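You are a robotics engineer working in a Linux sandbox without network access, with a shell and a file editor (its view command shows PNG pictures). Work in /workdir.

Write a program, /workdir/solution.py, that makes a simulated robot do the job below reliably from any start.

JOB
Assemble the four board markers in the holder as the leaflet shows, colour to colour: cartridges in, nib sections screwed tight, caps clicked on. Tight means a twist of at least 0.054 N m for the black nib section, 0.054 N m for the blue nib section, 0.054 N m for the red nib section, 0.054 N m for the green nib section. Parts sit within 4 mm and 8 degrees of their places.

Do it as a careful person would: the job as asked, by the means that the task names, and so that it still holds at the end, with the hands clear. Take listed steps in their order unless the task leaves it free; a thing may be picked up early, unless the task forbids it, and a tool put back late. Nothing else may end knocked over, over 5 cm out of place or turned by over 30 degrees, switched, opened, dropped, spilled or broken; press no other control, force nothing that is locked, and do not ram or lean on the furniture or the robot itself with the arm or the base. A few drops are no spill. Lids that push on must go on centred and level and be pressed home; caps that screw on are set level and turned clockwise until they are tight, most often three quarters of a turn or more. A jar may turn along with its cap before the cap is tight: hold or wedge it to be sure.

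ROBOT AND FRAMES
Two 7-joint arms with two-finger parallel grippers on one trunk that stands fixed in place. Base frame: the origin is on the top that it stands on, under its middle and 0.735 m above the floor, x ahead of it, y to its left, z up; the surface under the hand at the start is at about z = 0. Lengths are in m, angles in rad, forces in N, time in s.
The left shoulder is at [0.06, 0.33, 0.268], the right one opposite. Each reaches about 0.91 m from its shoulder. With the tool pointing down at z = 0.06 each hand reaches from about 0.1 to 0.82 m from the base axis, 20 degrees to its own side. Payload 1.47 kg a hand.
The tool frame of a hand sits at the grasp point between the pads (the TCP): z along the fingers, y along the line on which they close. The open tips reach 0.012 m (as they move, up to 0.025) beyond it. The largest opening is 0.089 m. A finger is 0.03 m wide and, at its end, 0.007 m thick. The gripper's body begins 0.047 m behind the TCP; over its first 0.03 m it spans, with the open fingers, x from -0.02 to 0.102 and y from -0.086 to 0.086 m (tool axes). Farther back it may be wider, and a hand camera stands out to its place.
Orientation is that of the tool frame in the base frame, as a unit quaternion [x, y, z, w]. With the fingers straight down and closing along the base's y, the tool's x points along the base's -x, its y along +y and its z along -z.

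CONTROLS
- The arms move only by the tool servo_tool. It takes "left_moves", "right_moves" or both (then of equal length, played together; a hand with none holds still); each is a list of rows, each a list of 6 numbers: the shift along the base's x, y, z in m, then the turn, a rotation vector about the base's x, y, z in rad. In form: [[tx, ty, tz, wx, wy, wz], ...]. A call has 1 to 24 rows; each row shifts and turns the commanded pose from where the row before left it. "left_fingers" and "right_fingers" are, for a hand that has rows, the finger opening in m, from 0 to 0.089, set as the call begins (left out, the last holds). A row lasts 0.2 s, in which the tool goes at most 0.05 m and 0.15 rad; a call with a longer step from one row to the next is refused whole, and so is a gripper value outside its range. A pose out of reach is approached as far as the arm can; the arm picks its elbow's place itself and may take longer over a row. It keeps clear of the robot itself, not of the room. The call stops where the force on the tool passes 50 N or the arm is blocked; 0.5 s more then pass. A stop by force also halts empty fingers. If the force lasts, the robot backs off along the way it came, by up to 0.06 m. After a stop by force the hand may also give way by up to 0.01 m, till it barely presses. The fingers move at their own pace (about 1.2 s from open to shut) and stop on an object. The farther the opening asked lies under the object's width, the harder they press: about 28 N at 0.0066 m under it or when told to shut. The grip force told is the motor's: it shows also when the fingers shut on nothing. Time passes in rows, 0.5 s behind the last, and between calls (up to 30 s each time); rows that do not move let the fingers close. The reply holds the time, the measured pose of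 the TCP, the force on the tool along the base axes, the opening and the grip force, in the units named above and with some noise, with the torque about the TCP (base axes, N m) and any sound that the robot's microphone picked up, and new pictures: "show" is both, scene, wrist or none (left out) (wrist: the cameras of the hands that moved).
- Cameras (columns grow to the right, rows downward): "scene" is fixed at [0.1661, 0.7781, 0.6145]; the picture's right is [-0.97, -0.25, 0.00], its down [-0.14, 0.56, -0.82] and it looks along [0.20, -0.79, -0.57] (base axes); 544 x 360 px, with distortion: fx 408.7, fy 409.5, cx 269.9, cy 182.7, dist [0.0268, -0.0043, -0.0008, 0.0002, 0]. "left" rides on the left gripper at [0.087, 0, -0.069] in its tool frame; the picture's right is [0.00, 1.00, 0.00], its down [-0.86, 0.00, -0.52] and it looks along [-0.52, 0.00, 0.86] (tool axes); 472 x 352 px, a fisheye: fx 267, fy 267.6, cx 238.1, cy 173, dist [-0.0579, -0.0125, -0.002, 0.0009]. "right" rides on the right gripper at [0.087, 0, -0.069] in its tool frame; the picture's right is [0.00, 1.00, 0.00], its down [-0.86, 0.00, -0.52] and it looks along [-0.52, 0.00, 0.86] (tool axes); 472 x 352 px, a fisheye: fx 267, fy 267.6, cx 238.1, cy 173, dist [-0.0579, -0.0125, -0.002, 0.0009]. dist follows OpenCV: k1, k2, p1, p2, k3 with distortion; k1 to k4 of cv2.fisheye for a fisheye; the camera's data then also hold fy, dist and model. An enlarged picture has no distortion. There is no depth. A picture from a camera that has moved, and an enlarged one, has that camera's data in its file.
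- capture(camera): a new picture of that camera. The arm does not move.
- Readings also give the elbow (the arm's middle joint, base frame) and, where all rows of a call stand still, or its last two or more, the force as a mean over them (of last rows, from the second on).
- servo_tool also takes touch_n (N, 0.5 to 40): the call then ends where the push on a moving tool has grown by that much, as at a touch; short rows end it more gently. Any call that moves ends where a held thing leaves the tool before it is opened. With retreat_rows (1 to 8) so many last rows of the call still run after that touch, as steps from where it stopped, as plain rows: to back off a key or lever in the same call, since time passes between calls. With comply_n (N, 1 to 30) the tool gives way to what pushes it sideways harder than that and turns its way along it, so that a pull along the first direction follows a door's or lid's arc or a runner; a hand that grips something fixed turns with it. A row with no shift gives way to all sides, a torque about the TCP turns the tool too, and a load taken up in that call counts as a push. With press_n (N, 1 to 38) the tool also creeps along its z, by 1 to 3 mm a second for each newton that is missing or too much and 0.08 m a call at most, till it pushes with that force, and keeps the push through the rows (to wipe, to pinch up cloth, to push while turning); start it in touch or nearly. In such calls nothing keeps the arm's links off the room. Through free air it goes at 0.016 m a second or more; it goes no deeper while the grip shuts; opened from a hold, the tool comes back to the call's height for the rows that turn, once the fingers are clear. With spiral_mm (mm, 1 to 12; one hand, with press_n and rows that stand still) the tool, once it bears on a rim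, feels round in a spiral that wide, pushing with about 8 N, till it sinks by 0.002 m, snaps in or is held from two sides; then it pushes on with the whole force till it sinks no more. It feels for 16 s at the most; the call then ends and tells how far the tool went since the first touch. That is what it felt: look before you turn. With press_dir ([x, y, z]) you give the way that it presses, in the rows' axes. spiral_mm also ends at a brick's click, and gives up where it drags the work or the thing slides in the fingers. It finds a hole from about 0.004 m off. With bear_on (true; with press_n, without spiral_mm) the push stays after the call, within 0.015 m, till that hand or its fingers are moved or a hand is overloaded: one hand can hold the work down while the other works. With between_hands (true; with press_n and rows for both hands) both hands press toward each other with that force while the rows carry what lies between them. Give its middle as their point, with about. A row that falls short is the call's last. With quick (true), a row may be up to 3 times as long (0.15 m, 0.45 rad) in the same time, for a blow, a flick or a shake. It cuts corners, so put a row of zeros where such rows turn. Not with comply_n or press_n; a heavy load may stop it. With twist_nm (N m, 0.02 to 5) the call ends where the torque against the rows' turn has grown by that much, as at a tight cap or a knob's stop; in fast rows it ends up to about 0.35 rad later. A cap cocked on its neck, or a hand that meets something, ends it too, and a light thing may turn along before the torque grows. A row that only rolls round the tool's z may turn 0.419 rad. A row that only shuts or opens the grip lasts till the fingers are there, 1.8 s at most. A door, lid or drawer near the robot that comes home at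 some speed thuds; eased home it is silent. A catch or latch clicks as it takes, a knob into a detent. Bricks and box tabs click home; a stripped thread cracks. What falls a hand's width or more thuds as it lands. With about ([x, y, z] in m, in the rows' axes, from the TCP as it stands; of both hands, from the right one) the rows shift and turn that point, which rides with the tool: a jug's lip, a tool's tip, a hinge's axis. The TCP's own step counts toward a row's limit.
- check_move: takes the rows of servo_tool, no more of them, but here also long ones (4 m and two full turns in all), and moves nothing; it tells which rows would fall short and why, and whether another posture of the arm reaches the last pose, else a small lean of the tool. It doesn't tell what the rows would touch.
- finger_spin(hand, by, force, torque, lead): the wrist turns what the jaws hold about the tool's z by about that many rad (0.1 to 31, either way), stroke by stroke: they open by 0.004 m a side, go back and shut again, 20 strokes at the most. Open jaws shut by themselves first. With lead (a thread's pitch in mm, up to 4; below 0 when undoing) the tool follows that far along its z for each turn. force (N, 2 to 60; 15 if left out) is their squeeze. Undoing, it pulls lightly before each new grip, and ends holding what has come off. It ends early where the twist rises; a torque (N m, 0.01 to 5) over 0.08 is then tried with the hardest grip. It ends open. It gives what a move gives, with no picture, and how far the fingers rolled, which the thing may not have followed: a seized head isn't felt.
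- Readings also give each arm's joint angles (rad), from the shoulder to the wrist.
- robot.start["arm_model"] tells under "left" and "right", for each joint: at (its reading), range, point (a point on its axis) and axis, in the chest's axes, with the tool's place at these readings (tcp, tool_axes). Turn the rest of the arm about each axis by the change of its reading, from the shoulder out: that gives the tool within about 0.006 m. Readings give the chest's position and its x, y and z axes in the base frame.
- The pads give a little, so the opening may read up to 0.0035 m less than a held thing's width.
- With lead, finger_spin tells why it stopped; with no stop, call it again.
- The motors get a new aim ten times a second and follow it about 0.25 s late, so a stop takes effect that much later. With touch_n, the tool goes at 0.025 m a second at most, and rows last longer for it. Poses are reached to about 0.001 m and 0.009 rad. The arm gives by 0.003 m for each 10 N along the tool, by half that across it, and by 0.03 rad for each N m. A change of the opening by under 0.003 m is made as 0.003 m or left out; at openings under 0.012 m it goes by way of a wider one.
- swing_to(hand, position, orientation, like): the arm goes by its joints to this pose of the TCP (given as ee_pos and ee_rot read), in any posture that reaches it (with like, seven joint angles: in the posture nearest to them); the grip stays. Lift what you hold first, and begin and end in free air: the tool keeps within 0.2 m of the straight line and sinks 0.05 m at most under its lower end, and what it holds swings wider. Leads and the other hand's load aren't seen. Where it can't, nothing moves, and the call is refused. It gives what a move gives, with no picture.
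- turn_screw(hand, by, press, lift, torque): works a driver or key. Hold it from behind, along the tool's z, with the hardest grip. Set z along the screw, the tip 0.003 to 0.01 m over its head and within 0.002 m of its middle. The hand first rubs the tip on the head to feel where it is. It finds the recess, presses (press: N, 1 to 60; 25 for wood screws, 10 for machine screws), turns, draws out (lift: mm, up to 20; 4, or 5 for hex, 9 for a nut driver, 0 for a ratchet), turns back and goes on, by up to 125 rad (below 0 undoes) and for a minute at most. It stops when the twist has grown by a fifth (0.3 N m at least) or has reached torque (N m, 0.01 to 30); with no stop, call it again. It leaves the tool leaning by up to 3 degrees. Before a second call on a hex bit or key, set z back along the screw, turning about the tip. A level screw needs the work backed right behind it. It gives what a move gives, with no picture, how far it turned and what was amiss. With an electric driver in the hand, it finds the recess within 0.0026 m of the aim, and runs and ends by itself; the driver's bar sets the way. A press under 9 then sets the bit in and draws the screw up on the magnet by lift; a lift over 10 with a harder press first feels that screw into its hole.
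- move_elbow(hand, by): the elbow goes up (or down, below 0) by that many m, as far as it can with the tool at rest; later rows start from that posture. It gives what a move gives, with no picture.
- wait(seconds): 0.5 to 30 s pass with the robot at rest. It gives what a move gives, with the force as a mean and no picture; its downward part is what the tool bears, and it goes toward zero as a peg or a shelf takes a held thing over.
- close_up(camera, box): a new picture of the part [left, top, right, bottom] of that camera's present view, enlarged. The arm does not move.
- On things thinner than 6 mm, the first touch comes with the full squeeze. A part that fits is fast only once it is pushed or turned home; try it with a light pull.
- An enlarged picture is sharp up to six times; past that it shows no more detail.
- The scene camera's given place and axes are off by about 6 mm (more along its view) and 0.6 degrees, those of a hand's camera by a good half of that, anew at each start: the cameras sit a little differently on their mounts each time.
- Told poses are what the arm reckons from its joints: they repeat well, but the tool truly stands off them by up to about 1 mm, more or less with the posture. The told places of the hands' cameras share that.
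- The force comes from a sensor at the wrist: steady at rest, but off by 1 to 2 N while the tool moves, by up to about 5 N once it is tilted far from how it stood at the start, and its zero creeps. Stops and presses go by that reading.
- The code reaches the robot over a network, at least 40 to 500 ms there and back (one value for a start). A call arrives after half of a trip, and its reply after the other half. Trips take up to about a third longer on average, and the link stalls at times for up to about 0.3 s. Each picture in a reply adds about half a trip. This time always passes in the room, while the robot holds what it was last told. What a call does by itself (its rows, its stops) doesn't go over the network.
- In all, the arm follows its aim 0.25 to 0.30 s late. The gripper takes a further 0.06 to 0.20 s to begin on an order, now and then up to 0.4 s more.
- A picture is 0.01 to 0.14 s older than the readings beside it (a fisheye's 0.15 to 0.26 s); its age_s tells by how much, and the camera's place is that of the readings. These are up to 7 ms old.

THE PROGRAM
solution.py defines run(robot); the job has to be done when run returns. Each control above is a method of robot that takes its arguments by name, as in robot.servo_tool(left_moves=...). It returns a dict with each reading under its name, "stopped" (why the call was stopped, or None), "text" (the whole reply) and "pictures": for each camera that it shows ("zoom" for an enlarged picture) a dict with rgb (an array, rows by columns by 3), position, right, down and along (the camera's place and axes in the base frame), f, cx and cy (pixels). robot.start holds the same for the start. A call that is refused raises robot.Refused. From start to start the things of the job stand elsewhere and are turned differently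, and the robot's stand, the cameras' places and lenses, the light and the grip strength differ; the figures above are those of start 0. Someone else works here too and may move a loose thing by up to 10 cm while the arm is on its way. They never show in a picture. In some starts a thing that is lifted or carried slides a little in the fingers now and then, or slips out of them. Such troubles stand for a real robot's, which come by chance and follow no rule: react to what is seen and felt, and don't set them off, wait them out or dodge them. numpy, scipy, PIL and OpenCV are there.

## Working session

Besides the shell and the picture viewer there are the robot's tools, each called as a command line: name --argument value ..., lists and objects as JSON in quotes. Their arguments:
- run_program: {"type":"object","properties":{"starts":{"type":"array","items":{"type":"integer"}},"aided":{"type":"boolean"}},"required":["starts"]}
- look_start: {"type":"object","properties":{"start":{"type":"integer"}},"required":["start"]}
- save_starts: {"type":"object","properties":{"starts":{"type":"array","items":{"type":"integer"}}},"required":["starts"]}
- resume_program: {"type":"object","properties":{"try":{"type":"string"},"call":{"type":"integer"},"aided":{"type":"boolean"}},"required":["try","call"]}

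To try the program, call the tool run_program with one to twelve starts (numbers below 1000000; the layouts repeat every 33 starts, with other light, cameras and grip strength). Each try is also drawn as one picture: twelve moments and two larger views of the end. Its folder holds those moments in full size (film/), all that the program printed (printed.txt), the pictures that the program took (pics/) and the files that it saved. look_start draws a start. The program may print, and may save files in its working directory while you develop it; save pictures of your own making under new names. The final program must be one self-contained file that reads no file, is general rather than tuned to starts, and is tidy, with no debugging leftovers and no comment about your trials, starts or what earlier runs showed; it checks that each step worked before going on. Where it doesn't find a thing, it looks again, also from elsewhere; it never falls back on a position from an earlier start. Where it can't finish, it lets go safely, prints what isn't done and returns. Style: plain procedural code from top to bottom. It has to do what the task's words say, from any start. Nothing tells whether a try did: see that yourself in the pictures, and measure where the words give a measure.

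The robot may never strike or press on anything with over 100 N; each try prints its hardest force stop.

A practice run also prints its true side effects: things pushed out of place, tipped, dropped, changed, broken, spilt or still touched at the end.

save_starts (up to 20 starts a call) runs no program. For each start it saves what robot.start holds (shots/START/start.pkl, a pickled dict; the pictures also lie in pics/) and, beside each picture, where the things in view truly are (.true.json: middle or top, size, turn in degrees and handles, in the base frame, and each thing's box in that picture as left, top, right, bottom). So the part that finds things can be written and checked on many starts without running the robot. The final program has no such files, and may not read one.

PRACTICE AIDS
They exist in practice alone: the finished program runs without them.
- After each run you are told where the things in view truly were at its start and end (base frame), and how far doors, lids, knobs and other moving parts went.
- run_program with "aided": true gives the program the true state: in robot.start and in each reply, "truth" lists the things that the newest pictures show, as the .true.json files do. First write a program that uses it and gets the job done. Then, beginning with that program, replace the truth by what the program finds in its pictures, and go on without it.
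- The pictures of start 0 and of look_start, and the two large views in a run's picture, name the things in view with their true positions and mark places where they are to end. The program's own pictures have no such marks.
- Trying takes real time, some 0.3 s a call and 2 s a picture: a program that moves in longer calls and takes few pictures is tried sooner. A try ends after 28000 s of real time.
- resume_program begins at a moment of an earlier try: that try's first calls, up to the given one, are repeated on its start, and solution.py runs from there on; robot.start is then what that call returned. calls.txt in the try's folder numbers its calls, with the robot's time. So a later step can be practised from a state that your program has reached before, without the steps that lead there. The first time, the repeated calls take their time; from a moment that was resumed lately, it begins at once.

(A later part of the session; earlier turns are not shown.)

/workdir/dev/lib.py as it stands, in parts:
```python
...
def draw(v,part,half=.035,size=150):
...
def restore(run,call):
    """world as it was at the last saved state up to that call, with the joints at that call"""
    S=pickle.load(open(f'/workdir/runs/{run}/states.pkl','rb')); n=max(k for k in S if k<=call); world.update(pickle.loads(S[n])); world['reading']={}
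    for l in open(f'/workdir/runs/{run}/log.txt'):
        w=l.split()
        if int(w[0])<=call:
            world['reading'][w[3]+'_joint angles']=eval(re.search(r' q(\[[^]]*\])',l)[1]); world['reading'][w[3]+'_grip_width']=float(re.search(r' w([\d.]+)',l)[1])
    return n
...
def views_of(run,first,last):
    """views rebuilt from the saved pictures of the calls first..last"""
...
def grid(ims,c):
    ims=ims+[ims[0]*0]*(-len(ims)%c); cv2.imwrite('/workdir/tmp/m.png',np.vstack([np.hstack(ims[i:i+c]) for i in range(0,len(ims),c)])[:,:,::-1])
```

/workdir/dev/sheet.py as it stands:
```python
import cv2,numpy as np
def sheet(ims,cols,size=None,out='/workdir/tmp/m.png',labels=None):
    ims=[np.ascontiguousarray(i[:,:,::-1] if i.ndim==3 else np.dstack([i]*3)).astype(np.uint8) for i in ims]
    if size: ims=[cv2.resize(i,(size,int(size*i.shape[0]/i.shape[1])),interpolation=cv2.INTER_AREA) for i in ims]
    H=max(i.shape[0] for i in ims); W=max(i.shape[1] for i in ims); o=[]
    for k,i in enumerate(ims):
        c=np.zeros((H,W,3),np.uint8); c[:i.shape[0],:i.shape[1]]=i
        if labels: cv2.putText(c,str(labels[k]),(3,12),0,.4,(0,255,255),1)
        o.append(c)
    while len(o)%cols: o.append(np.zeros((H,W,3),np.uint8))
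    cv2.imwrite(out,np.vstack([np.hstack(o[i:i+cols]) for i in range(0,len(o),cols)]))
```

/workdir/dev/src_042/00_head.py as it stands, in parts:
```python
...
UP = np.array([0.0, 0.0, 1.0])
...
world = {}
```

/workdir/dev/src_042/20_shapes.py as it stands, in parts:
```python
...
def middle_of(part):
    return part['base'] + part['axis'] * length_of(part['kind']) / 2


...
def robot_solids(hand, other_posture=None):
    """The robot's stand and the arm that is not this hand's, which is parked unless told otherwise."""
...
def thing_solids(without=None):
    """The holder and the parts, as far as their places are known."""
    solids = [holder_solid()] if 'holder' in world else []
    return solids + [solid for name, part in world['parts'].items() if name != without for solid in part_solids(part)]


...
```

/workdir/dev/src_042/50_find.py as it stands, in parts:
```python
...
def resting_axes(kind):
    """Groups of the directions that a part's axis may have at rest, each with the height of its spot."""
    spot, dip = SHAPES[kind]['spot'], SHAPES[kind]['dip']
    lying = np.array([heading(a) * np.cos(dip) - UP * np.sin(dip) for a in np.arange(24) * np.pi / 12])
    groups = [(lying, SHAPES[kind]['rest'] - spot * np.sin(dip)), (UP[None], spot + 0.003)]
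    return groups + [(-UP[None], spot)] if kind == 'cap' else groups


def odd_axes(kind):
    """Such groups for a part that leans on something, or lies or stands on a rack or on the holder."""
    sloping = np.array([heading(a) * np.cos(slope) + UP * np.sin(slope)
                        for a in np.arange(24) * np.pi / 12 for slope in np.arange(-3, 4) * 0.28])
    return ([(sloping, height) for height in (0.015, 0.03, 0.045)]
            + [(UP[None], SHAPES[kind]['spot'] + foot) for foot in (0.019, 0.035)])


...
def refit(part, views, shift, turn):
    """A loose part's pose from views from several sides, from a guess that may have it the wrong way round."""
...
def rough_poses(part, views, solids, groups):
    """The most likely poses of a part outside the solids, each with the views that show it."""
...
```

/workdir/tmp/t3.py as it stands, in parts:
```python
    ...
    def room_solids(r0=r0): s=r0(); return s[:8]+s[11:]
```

```bash
cd /workdir && export OMP_NUM_THREADS=1 OPENBLAS_NUM_THREADS=1 && cat tmp/d1.py; cat > tmp/t4.py <<'E'
exec(open('/workdir/dev/lib.py').read())
run='043_start1001'; restore(run,575); world['parts'].pop(('nib','black'))
V=views_of(run,575,590); N=views_of(run,706,716); print([v['n'] for v in V+N])
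c=np.array([.414,.101,.017]); part=dict(kind='nib',colour='black',base=c,axis=UP)
ims=[draw(v,dict(part,base=c-UP*.014),.06,260) for v in V+N]; grid(ims,3)
S=room_solids()+robot_solids('left')+thing_solids()
for W in (V,N):
  for g,near in rough_poses(dict(kind='nib',colour='black'),W,S,resting_axes('nib')+odd_axes('nib')):
    f=refit(g,near,.003,.1); print(len(near),middle_of(f).round(3),f['axis'].round(1),round(f['match'],2))
  print()
E
python3 tmp/t4.py
```

```text
__name__='x'; exec(open('/workdir/tmp/d0.py').read())
for d in drops():
    if d['run'] not in sys.argv[1:] or len(d['far'])<2: continue
    if os.environ.get('ONLY') and not any(l.startswith(f"BAD {d['run']} {d['name'][1]} {d['name'][0]}") for l in open('tmp/bad.txt')): continue
    world.update(pickle.loads(d['state'])); name=d['name']; c=np.array(d['truth']['centre']); t0=time.time()
    far=[add_layers(v) for v in d['far']]; near=[add_layers(v) for v in d['near']]
    f=find_parts(far,[name],room_solids()+robot_solids('left')+thing_solids()).get(name)
    msg=f"{d['run']} {name[1]} {name[0]} z{c[2]:.3f} t{d['truth']['tilt']} shown{len(showing(far,c))} {time.time()-t0:.0f}s "
    E=lambda f:f"{f['match']:.2f} e{np.linalg.norm(middle_of(f)-c)*1e3:.0f} t{np.degrees(np.arccos(f['axis'][2])):.0f}"
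    ok=False
    if f:
        msg+=E(f); look_round=lambda *a:near
        if np.linalg.norm(middle_of(f)-c)<.03:
            ok=confirm(f); g=world['parts'].get(name)
            msg+=' -> '+(E(g) if g else 'rejected'); ok=ok and np.linalg.norm(middle_of(g)-c)<.0035 and ('fit' not in d or g['axis']@d['fit']['axis']>.99)
            if g: pickle.dump(dict(world,chance=None),open(f"/tmp/drop_{d['run']}_{name[0]}_{name[1]}.pkl",'wb'))
    print('ok ' if ok else 'BAD',msg,flush=True)
[578, 582, 588, 708, 711, 716]
2 [0.49  0.368 0.023] [ 0.1  0.6 -0.8] 0.66
2 [0.488 0.353 0.045] [ 0.1 -0.5  0.8] 0.56
2 [0.548 0.181 0.042] [-0.4  0.7  0.6] 0.46
3 [0.482 0.223 0.04 ] [-0.3  0.4  0.9] 0.5
3 [0.487 0.317 0.024] [ 0.3  0.5 -0.8] 0.51
3 [0.487 0.267 0.024] [ 0.3  0.5 -0.8] 0.49
3 [0.484 0.367 0.022] [ 0.7 -0.4  0.6] 0.47
3 [0.416 0.117 0.017] [ 0.5  0.4 -0.8] 0.43
3 [0.407 0.119 0.032] [-0.2 -0.8 -0.5] 0.4
3 [0.41  0.118 0.028] [-0.2  0.   1. ] 0.46
3 [0.482 0.223 0.041] [-0.3  0.4  0.9] 0.5
2 [0.478 0.356 0.041] [-0.5 -0.5  0.8] 0.61
3 [0.408 0.128 0.043] [-0.  -0.9 -0.5] 0.43
2 [0.486 0.365 0.026] [ 0.3  0.4 -0.9] 0.62

3 [0.414 0.102 0.017] [ 0.1 -1.  -0.2] 0.65
3 [0.414 0.102 0.018] [ 0.1 -1.  -0.2] 0.66
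3 [0.413 0.096 0.024] [ 0.3 -0.6 -0.7] 0.53
3 [0.411 0.096 0.027] [ 0.3 -0.7 -0.7] 0.56
3 [0.414 0.102 0.017] [ 0.1 -1.  -0.2] 0.66
3 [0.405 0.109 0.041] [-0.   0.6 -0.8] 0.41
3 [0.411 0.05  0.023] [-0.2  1.   0.1] 0.33
3 [0.449 0.098 0.056] [-0.2 -0.6  0.8] 0.33
3 [0.408 0.067 0.037] [-0.2  0.9  0.3] 0.32
3 [0.412 0.112 0.032] [-0.2 -0.1  1. ] 0.5
3 [0.402 0.132 0.055] [-0.3  0.6  0.7] 0.35
3 [0.412 0.094 0.017] [ 0.1 -0.  -1. ] 0.43
3 [0.412 0.078 0.019] [-0.1  1.  -0.1] 0.38
3 [0.455 0.101 0.038] [ 0.  -0.9  0.5] 0.26
```

View /workdir/tmp/m.png

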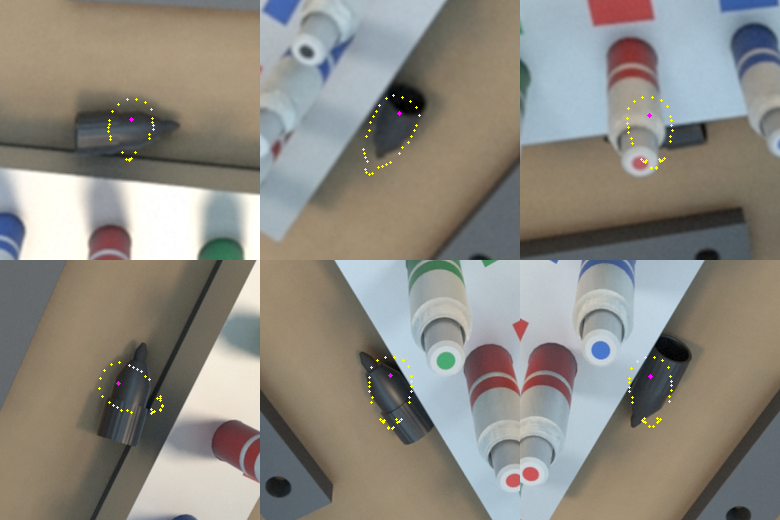

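```bash
cd /workdir && wc -l src/*.py
```

```text
   20 src/00_head.py
  126 src/10_kin.py
  245 src/20_shapes.py
  137 src/30_motion.py
   72 src/40_look.py
  216 src/45_fit.py
  172 src/50_find.py
  126 src/55_search.py
  214 src/60_plan.py
  277 src/70_handle.py
  177 src/80_top.py
   60 src/90_job.py
 1842 total
```

```bash
cd /workdir && cat src/00_head.py src/10_kin.py src/20_shapes.py
```

```text
"""Assembles four refillable board markers in their holder.

One arm works at a time while the other is parked. Everything is found with the hand cameras, which are first
calibrated on their own fingers. Lengths are in m, angles in rad, forces in N, all in the base frame.
"""
import itertools

import cv2
import numpy as np
from scipy import ndimage
from scipy.spatial.transform import Rotation

HANDS = ('left', 'right')
OTHER = {'left': 'right', 'right': 'left'}
COLOURS = ('black', 'blue', 'red', 'green')
KINDS = ('barrel', 'cartridge', 'nib', 'cap')
UP = np.array([0.0, 0.0, 1.0])

# What is known of the robot and the scene; run() fills it.
world = {}
# ---------------------------------------------------------------- geometry and arm kinematics
SHOULDER = {'left': np.array([0.06, 0.33, 0.268]), 'right': np.array([0.06, -0.33, 0.268])}
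SIGN = {'left': np.array([-1, 1, -1, 1, -1, 1, -1.0]), 'right': np.ones(7)}
Q_LO = np.array([-3.0, -1.9, -3.0, 0.5, -3.0, -1.3, -2.9])
Q_HI = np.array([3.0, 1.9, 3.0, 3.1, 3.0, 3.0, 2.9])
PARKED = {'left': np.array([-0.9, -0.7, 0, 2.0, 0, 1.84, 0]), 'right': np.array([0, -0.7, 0, 2.0, 0, 1.84, 0])}
UPPER = np.array([0.0525, 0, 0.293])
FORE = np.array([-0.0775, 0, 0.3425])
WRIST = np.array([-0.076, 0, 0.247])
TOOL0 = np.diag([-1.0, -1.0, 1.0])


def unit(v):
    v = np.asarray(v, float)
    return v / np.maximum(np.linalg.norm(v, axis=-1, keepdims=True), 1e-12)


def heading(azimuth):
    return np.array([np.cos(azimuth), np.sin(azimuth), 0.0])


def frame(z, x):
    """Axes (as columns) with the given z, and x as near as it can be to the given one."""
    z = unit(z)
    y = np.cross(z, x)
    y = unit(y if np.linalg.norm(y) > 1e-6 else np.cross(z, np.roll(x, 1)))
    return np.column_stack([np.cross(y, z), y, z])


def turn_about(axis, a):
    """Rotation matrices by the angles a about the axis 0, 1 or 2."""
    a = np.asarray(a, float)
    i, j = (axis + 1) % 3, (axis + 2) % 3
    m = np.zeros(a.shape + (3, 3))
    m[..., axis, axis] = 1
    m[..., i, i] = m[..., j, j] = np.cos(a)
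    m[..., j, i] = np.sin(a)
    m[..., i, j] = -np.sin(a)
    return m


def turn_between(a, b):
    """The shortest rotation that takes the direction a to b."""
    axis = np.cross(a, b)
    return Rotation.from_rotvec(unit(axis) * np.arctan2(np.linalg.norm(axis), np.dot(a, b))).as_matrix()


def angle_between(a, b):
    return np.arccos(np.clip((unit(a) * unit(b)).sum(-1), -1, 1))


def forward(hand, q):
    """Elbow, wrist, tool pose and joint axes for the postures q (n by 7)."""
    q = np.atleast_2d(q) * SIGN[hand]
    links = [turn_about(2, q[:, 0])]
    for i in range(1, 7):
        links.append(links[-1] @ turn_about(2 - i % 2, q[:, i]))
    elbow = SHOULDER[hand] + links[2] @ UPPER
    wrist = elbow + links[3] @ FORE
    return dict(elbow=elbow, forearm=elbow + links[3] @ (FORE * [1, 0, 0.25]), wrist=wrist,
                p=wrist + links[5] @ WRIST, R=links[6] @ TOOL0,
                axes=np.stack([m[:, :, 2 - i % 2] * SIGN[hand][i] for i, m in enumerate(links)], 1))


def inverse(hand, p, R):
    """Postures within the joints' ranges that reach the pose, for a range of angles of the last joint."""
    q7 = np.linspace(-2.8, 2.8, 81)
    r6 = R @ TOOL0 @ turn_about(2, -q7)
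    w = p - r6 @ WRIST - SHOULDER[hand]
    la, lb = np.linalg.norm(UPPER), np.linalg.norm(FORE)
    c = ((w * w).sum(1) - la * la - lb * lb) / (2 * la * lb)
    q4 = np.arccos(np.clip(c, -1, 1)) + np.arctan2(UPPER[0], UPPER[2]) - np.arctan2(FORE[0], FORE[2])
    r4 = turn_about(1, q4)
    v = unit(UPPER + r4 @ FORE)
    side = np.cross([0, 1.0, 0], v)
    n, y6 = unit(w), r6[:, :, 1]
    ny = (n * y6).sum(1)
    e1 = y6 - n * ny[:, None]
    k = -(r4[:, :, 2] * v).sum(1) * ny / ((r4[:, :, 2] * side).sum(1) * np.linalg.norm(e1, axis=1) + 1e-12)
    ok = (np.abs(c) < 1) & (np.abs(k) < 1)
    q7, r6, q4, r4, v, side, n, e1, k = (a[ok] for a in (q7, r6, q4, r4, v, side, n, unit(e1), k))
    found = []
    for s in (1, -1):
        e = k[:, None] * e1 + s * np.sqrt(1 - k * k)[:, None] * np.cross(n, e1)
        r3 = np.stack([n, e, np.cross(n, e)], 2) @ np.stack([v, side, np.cross(v, side)], 1)
        m = np.swapaxes(r3 @ r4, 1, 2) @ r6
        q5 = np.arctan2(-m[:, 0, 1], m[:, 1, 1])
        q6 = np.arctan2(-m[:, 2, 0], m[:, 2, 2])
        for t in (1, -1):
            q1 = np.arctan2(t * r3[:, 1, 2], t * r3[:, 0, 2])
            q2 = t * np.arccos(np.clip(r3[:, 2, 2], -1, 1))
            q3 = np.arctan2(t * r3[:, 2, 1], -t * r3[:, 2, 0])
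            found.append(np.stack([q1, q2, q3, q4, q5, q6, q7], 1))
    q = np.concatenate(found) * SIGN[hand]
    return q[in_range(q)]


def in_range(q):
    return ((q > Q_LO) & (q < Q_HI)).all(-1)


def slide(hand, q, shift):
    """The postures that a straight shift of the tool leads through from each of q, and whether it gets there."""
    start = forward(hand, q)
    count = int(np.linalg.norm(shift) / 0.02) + 1
    way = []
    for i in range(1, count + 1):
        goal = start['p'] + np.asarray(shift) * i / count
        for _ in range(2):
            f = forward(hand, q)
            pivots = np.stack([np.broadcast_to(SHOULDER[hand], goal.shape)] * 3
                              + [f['elbow'], f['wrist'], f['wrist'], f['p']], 1)
            jacobian = np.concatenate([np.cross(f['axes'], f['p'][:, None] - pivots), f['axes']], 2)
            error = np.c_[goal - f['p'], 0.5 * np.cross(f['R'], start['R'], axis=1).sum(2)]
            normal = np.swapaxes(jacobian, 1, 2) @ jacobian + 1e-3 * np.eye(6)
            q = q + (jacobian @ np.linalg.solve(normal, error[:, :, None]))[:, :, 0]
        way.append(q)
    arrived = np.linalg.norm(forward(hand, q)['p'] - goal, axis=1) < 0.0005
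    return np.array(way), arrived & in_range(np.array(way)).all(0)


def strain(hand, q):
    """How awkward the postures are: near a joint's limit, elbow low, or links twisted."""
    margin = np.minimum(q - Q_LO, Q_HI - q)
    return (4 * (np.maximum(0, 0.6 - margin) ** 2).sum(1) + 3 * (0.57 - forward(hand, q)['elbow'][:, 2])
            + 0.25 * np.abs(q[:, 2]) + 0.1 * np.abs(q[:, 4]))
# ---------------------------------------------------------------- shapes and clearance
NIB_POINT = [('side', 0.019, 0.028, 0.0084, 0.0084, 2), ('side', 0.028, 0.037, 0.0084, 0.0044, 3),
             ('side', 0.038, 0.042, 0.0027, 0.0027, 1), ('side', 0.042, 0.046, 0.0027, 0.001, 1), ('head', 0.046, 0.001)]

# A part's pose is the middle of its lower end ('base') and the direction from there to its upper end ('axis').
# body: cylinders (from, to, radius) along the axis.
# edges, held, seated: its edges as they show when it is loose and, where that differs, held or in the holder. They go
#     by their look: it has its 'colour' inside them, it is 'pale' there, or there is just some 'contrast'. An edge is
#     ('side', from, to, radius there, radius there, number of probes) or (what, place, radius) of its 'foot', its
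#     'head', the 'band' where its colour ends or the 'dot' in its head.
# rest, dip: the height of its base and the slope of its axis when it lies.
# hue: the length of its coloured stretch. spot: the place where that is looked for. grip: the stretch of the axis that the pads hold.
# seat: the height of its base over the holder's foot when it is let go. entry: how far above that it first meets
#     what it goes into or onto. home: how far below that it ends.
SHAPES = {
    'barrel': dict(body=[(0, 0.093, 0.0098)],
                   edges=dict(colour=[('side', 0.026, 0.044, 0.0098, 0.0098, 4), ('band', 0.060, 0.0096)],
                              pale=[('side', 0.062, 0.085, 0.0098, 0.0098, 4), ('head', 0.093, 0.0084),
                                    ('dot', 0.0925, 0.0064)]),
                   held=dict(colour=[('band', 0.060, 0.0096)], pale=[('head', 0.093, 0.0084), ('dot', 0.0925, 0.0064)],
                             contrast=[('side', 0.002, 0.044, 0.0098, 0.0098, 6)] + [('foot', 0, 0.0098)] * 2),
                   seated=dict(colour=[('side', 0.026, 0.044, 0.0098, 0.0098, 4), ('band', 0.060, 0.0096)],
                               pale=[('dot', 0.0925, 0.0064)],
                               contrast=[('side', 0.062, 0.085, 0.0098, 0.0098, 3), ('head', 0.093, 0.0084)]),
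                   rest=0.0098, dip=0, hue=0.06, spot=0.036, grip=(0.052, 0.085), seat=0.006, entry=0.026, home=0),
    'cartridge': dict(body=[(0, 0.103, 0.0058)],
                      edges=dict(colour=[('side', 0.025, 0.08, 0.0058, 0.0058, 6), ('band', 0.081, 0.0058)],
                                 pale=[('side', 0.084, 0.103, 0.0058, 0.0058, 2), ('head', 0.103, 0.0058),
                                       ('dot', 0.103, 0.0027)]),
                      held=dict(colour=[('band', 0.081, 0.0058)],
                                contrast=[('side', 0.002, 0.075, 0.0058, 0.0058, 6), ('head', 0.103, 0.0058)]
                                + [('foot', 0, 0.0058)] * 2),
                      seated=dict(pale=[('dot', 0.103, 0.0027)]),
                      rest=0.0058, dip=0, hue=0.081, spot=0.062, grip=(0.069, 0.103), seat=0.035, entry=0.064, home=0.025),
    'nib': dict(body=[(0, 0.0182, 0.0098), (0.0182, 0.031, 0.0083), (0.031, 0.046, 0.005)],
                edges=dict(colour=[('side', 0, 0.0182, 0.0098, 0.0098, 4), ('foot', 0, 0.0098)] + NIB_POINT),
                held=dict(contrast=[('foot', 0, 0.0097), ('head', 0.046, 0.001)] + NIB_POINT),
                rest=0.0122, dip=0.14, hue=0.038, spot=0.014, grip=(0.001, 0.018), seat=0.097, entry=0.016, home=0.006),
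    'cap': dict(body=[(0, 0.038, 0.0108)],
                edges=dict(colour=[('side', 0, 0.036, 0.0108, 0.0101, 8), ('foot', 0, 0.0108), ('head', 0.0375, 0.0096)]),
                held=dict(contrast=[('side', 0, 0.036, 0.0108, 0.0101, 3), ('dot', 0, 0.0088)]
                          + [('foot', 0, 0.0108), ('head', 0.0375, 0.0096)] * 2),
                rest=0.0108, dip=0.02, hue=0.038, spot=0.019, grip=(0.002, 0.036), seat=0.111, entry=0.026, home=0.002),
}
HOLDER_HALF = np.array([0.105, 0.032, 0.016])
HOLE_PLACES = (-0.075, -0.025, 0.025, 0.075)
TAG_PLACE = -0.022
BOARD_HALF = np.array([0.17, 0.26, 0.004])
BOARD_TOP = 0.008
RACK_PLACE = 0.12
RACK_SLOTS = np.array([-0.2, -0.15, -0.1, -0.05, 0.05, 0.1, 0.15, 0.2])
RACK_HALF = np.array([0.018, 0.097, 0.008])
LEAFLET_LEAN = 0.53
FULLY_OPEN = 0.089
FAR = 0.03
TALLEST = 0.16
NIB_SHOULDER = 0.0182
THREAD_PITCH = 0.002
CAMERA_PLACE = np.array([0.0866, 0, -0.0696])
CAMERA_AXES = np.array([[0, -0.856, -0.517], [1, 0, 0], [0, -0.517, 0.856]])
# The edges of a finger that its camera sees against the table, counted from the tip of its inner face.
FINGER_EDGES = np.array([[[15, 2, -1.4], [15, 7.3, -1.4]], [[15, 7.3, -1.4], [15, 7.3, -17.4]],
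                         [[15, 7.8, -19], [15, 10.3, -19]], [[15, 10.8, -20.4], [15, 10.8, -31.4]],
                         [[-12, 0, -1.6], [12, 0, -1.6]], [[-14.3, 0, -31.4], [-14.3, 0, -4.4]]]) / 1000


def length_of(kind):
    return SHAPES[kind]['body'][-1][1]


def radius_of(kind):
    return SHAPES[kind]['body'][0][2]


def is_long(kind):
    return length_of(kind) > 0.05


def is_upright(part):
    return abs(part['axis'][2]) > 0.7


def middle_of(part):
    return part['base'] + part['axis'] * length_of(part['kind']) / 2


def fingertip(opening):
    """How far the finger tips reach beyond the TCP."""
    return np.interp(opening, [0.02, 0.03, 0.04, 0.06, 0.089], [0.0255, 0.0251, 0.0243, 0.0212, 0.012])


def gripper_balls(opening):
    """The gripper and the last link as rows of (x, y, z, radius) in the tool frame."""
    tip, inner = fingertip(opening), opening / 2
    knuckle = min(inner + 0.032, 0.068)
    side = [(x, inner + y, tip, 0) for x in np.linspace(-0.015, 0.015, 7) for y in (0, 0.0065)]
    side += [(x, inner + 0.0033, tip - 0.005, 0.0035) for x in np.linspace(-0.012, 0.012, 5)]
    side += [(x, inner + 0.007, tip - z, 0.0075) for x in (-0.009, 0, 0.009) for z in (0.015, 0.025, 0.035)]
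    side += [(0, inner + 0.014, tip - 0.05, 0.017), (0, knuckle, tip - 0.067, 0.02), (0, knuckle - 0.012, -0.065, 0.023),
             (0, 0.028, -0.066, 0.026), (0, 0.022, -0.095, 0.035)]
    middle = [(0, 0, -0.066, 0.026), (0, 0, -0.13, 0.054), (0, 0, -0.18, 0.056), (0, 0, -0.24, 0.06),
              (-0.038, 0, -0.086, 0.027), (-0.038, 0, -0.103, 0.027),
              (0.087, 0, -0.077, 0.03), (0.06, 0, -0.1, 0.022)]
    side = np.array(side)
    return np.vstack([side, side * [1, -1, 1, 1], middle])


def part_balls(part):
    """A part as rows of (x, y, z, radius), in the frame that its pose is given in."""
    return np.array([[*(part['base'] + part['axis'] * s), r] for a, b, r in SHAPES[part['kind']]['body']
                     for s in np.linspace(a + min(r, b - a) / 2, b - min(r, b - a) / 2, int((b - a) / 0.01) + 1)])


def in_base_frame(load, p, R):
    """A held part's pose for a pose of the tool."""
    return dict(load, base=p + R @ load['base'], axis=R @ load['axis'])


def box(middle, axes, half):
    return np.array(middle, float), axes, np.array(half, float), 0.0, False


def rod(a, b, radius, round_ends):
    a, b = np.array(a, float), np.array(b, float)
    core = 0.0 if round_ends else radius
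    half = np.array([core, core, np.linalg.norm(b - a) / 2])
    return (a + b) / 2, frame(b - a, [1, 0, 0]), half, radius - core, not round_ends


def part_solids(part):
    return [rod(part['base'] + part['axis'] * a, part['base'] + part['axis'] * b, r, False)
            for a, b, r in SHAPES[part['kind']]['body']]


def holder_solid():
    holder = world['holder']
    return box(holder['top'] - UP * HOLDER_HALF[2], holder['axes'], HOLDER_HALF)


def room_solids():
    """Table, window and wall and, placed by the racks, the board, the leaflets behind it and the work beside it."""
    solids = [box(middle, np.eye(3), [2, 2, 2]) for middle in ([0, 0, -2], [2.68, 0, 0], [0, -2.47, 0])]
    if 'board' not in world:
        return solids + [box([0.85, 0, 0], np.eye(3), [0.4, 2, 0.27])]
    middle, axes = world['board']
    lean = turn_about(1, LEAFLET_LEAN)
    for place, turn, half in (([0, 0, 0.004], np.eye(3), BOARD_HALF),
                              ([RACK_PLACE, 0.125, 0.016], np.eye(3), RACK_HALF),
                              ([RACK_PLACE, -0.125, 0.016], np.eye(3), RACK_HALF),
                              ([0.14, -0.62, 0] + lean @ [0.1, 0, 0.11], lean, [0.1, 0.29, 0.2]),
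                              ([0, -0.582, 0.004], np.eye(3), [0.17, 0.3, 0.004]),
                              ([0.05, -0.608, 0], np.eye(3), [0.14, 0.3, 0.045]),
                              ([0.05, -0.66, 0], np.eye(3), [0.24, 0.3, 0.08]),
                              ([-0.14, -0.59, 0], np.eye(3), [0.05, 0.3, 0.08])):
        solids.append(box(middle + axes @ place, axes @ turn, half))
    foot, axes = world['leaflet']
    return solids + [box(foot + axes @ lean @ [0.098, 0, 0.11], axes @ lean, [0.1, 0.213, 0.2])]


def robot_solids(hand, other_posture=None):
    """The robot's stand and the arm that is not this hand's, which is parked unless told otherwise."""
    other = OTHER[hand]
    f = forward(other, PARKED[other] if other_posture is None else other_posture)
    f = {name: value[0] for name, value in f.items()}
    z = f['R'][:, 2]
    solids = [rod(SHOULDER[h] * [1, 1, 0] + UP * low, SHOULDER[h] * [1, 1, 0] + UP * high, radius, False)
              for h in HANDS for low, high, radius in ((0, 0.17, 0.064), (0.17, 0.33, 0.07))]
    return solids + [rod([0, 0, 0], [0, 0, 0.09], 0.05, False), box([-0.015, 0, 0.105], np.eye(3), [0.08, 0.05, 0.02]),
                     rod([-0.02, 0, 0.12], [-0.16, 0, 0.62], 0.04, True), rod([-0.14, 0, 0.65], [-0.12, 0, 0.8], 0.09, True),
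                     rod(SHOULDER[other], f['elbow'], 0.1, True), rod(f['elbow'], f['wrist'], 0.11, True),
                     rod(f['p'] - 0.04 * z, f['p'] - 0.22 * z, 0.12, True)]


def thing_solids(without=None):
    """The holder and the parts, as far as their places are known."""
    solids = [holder_solid()] if 'holder' in world else []
    return solids + [solid for name, part in world['parts'].items() if name != without for solid in part_solids(part)]


def air_solids(hand):
    """What a travelling arm keeps clear of: it stays above all loose things, wherever they may be by now."""
    return room_solids() + robot_solids(hand) + [box([0.5, 0, 0], np.eye(3), [0.6, 2, TALLEST])]


def gap_to(solids, centres, radii):
    """The least distance, up to FAR, from each set of balls (the last but one axis of centres) to the solids."""
    flat = centres.reshape(-1, 3)
    r = np.broadcast_to(radii, centres.shape[:-1]).ravel()
    gap = np.full(len(flat), FAR)
    low, high = flat.T - r - FAR, flat.T + r + FAR
    lowest, highest = low.min(1), high.max(1)
    for middle, axes, half, rounding, is_cylinder in solids:
        extent = np.abs(axes) @ half + rounding
        if (lowest > middle + extent).any() or (highest < middle - extent).any():
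            continue
        near = np.flatnonzero(((low < (middle + extent)[:, None]) & (high > (middle - extent)[:, None])).all(0))
        if len(near):
            d = (flat[near] - middle) @ axes
            if is_cylinder:
                d[:, 0], d[:, 1] = np.hypot(d[:, 0], d[:, 1]), 0
            d = np.abs(d) - half
            distance = np.linalg.norm(np.maximum(d, 0), axis=1) + np.minimum(d.max(1), 0)
            gap[near] = np.minimum(gap[near], distance - rounding - r[near])
    return gap.reshape(centres.shape[:-1]).min(-1)


def placed(balls, p, R):
    """The centres of balls that ride with the tool, for one or many of its poses."""
    return balls[:, :3] @ np.swapaxes(R, -1, -2) + p[..., None, :]


def arm_gap(hand, q, balls, solids):
    """The clearance of the arm and of what rides with its tool, from the solids and from the arm itself."""
    f = forward(hand, q)
    tool = placed(balls, f['p'], f['R'])
    along = np.linspace(0, 1, 5)[:, None]
    arm = np.concatenate([f['elbow'][:, None], f['forearm'][:, None] * (1 - along) + f['wrist'][:, None] * along], 1)
    gap = np.minimum(gap_to(solids, tool, balls[:, 3]), gap_to(solids, arm, [0.085, 0.08, 0.065, 0.065, 0.07, 0.08]))
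    upper = SHOULDER[hand] * (1 - along) + f['elbow'][:, None] * along
    big = balls[:, 3] > 0.015
    front = big & (balls[:, 2] > -0.12)
    for own, radius, which in ((upper, 0.07, big), (arm[:, 1:5], 0.055, front)):
        apart = np.linalg.norm(tool[:, which, None] - own[:, None], axis=3) - balls[which, 3, None] - radius
        gap = np.minimum(gap, apart.min((1, 2)))
    return gap


def crowding(hand, q, balls):
    """A cost for postures that come near the robot itself, which keeps wide margins of its own."""
    wider = [(*solid[:3], solid[3] + 0.03, solid[4]) for solid in robot_solids(hand)]
    return 30 * np.maximum(0, 0.02 - arm_gap(hand, q, balls, wider))


def barred(hand, q):
    """Which of the postures are much like one that the arm has failed to get to or to come down from."""
    def landmarks(postures):
        f = forward(hand, postures)
        return np.stack([f['elbow'], f['wrist'], f['p'], f['p'] + f['R'] @ CAMERA_PLACE], 1)

    apart = np.linalg.norm(landmarks(q)[:, None] - landmarks(np.reshape(world['barred'][hand], (-1, 7))), axis=3)
    return (apart.max(2) < 0.06).any(1)


def lift_bars():
    world['barred'] = {hand: [] for hand in HANDS}
```

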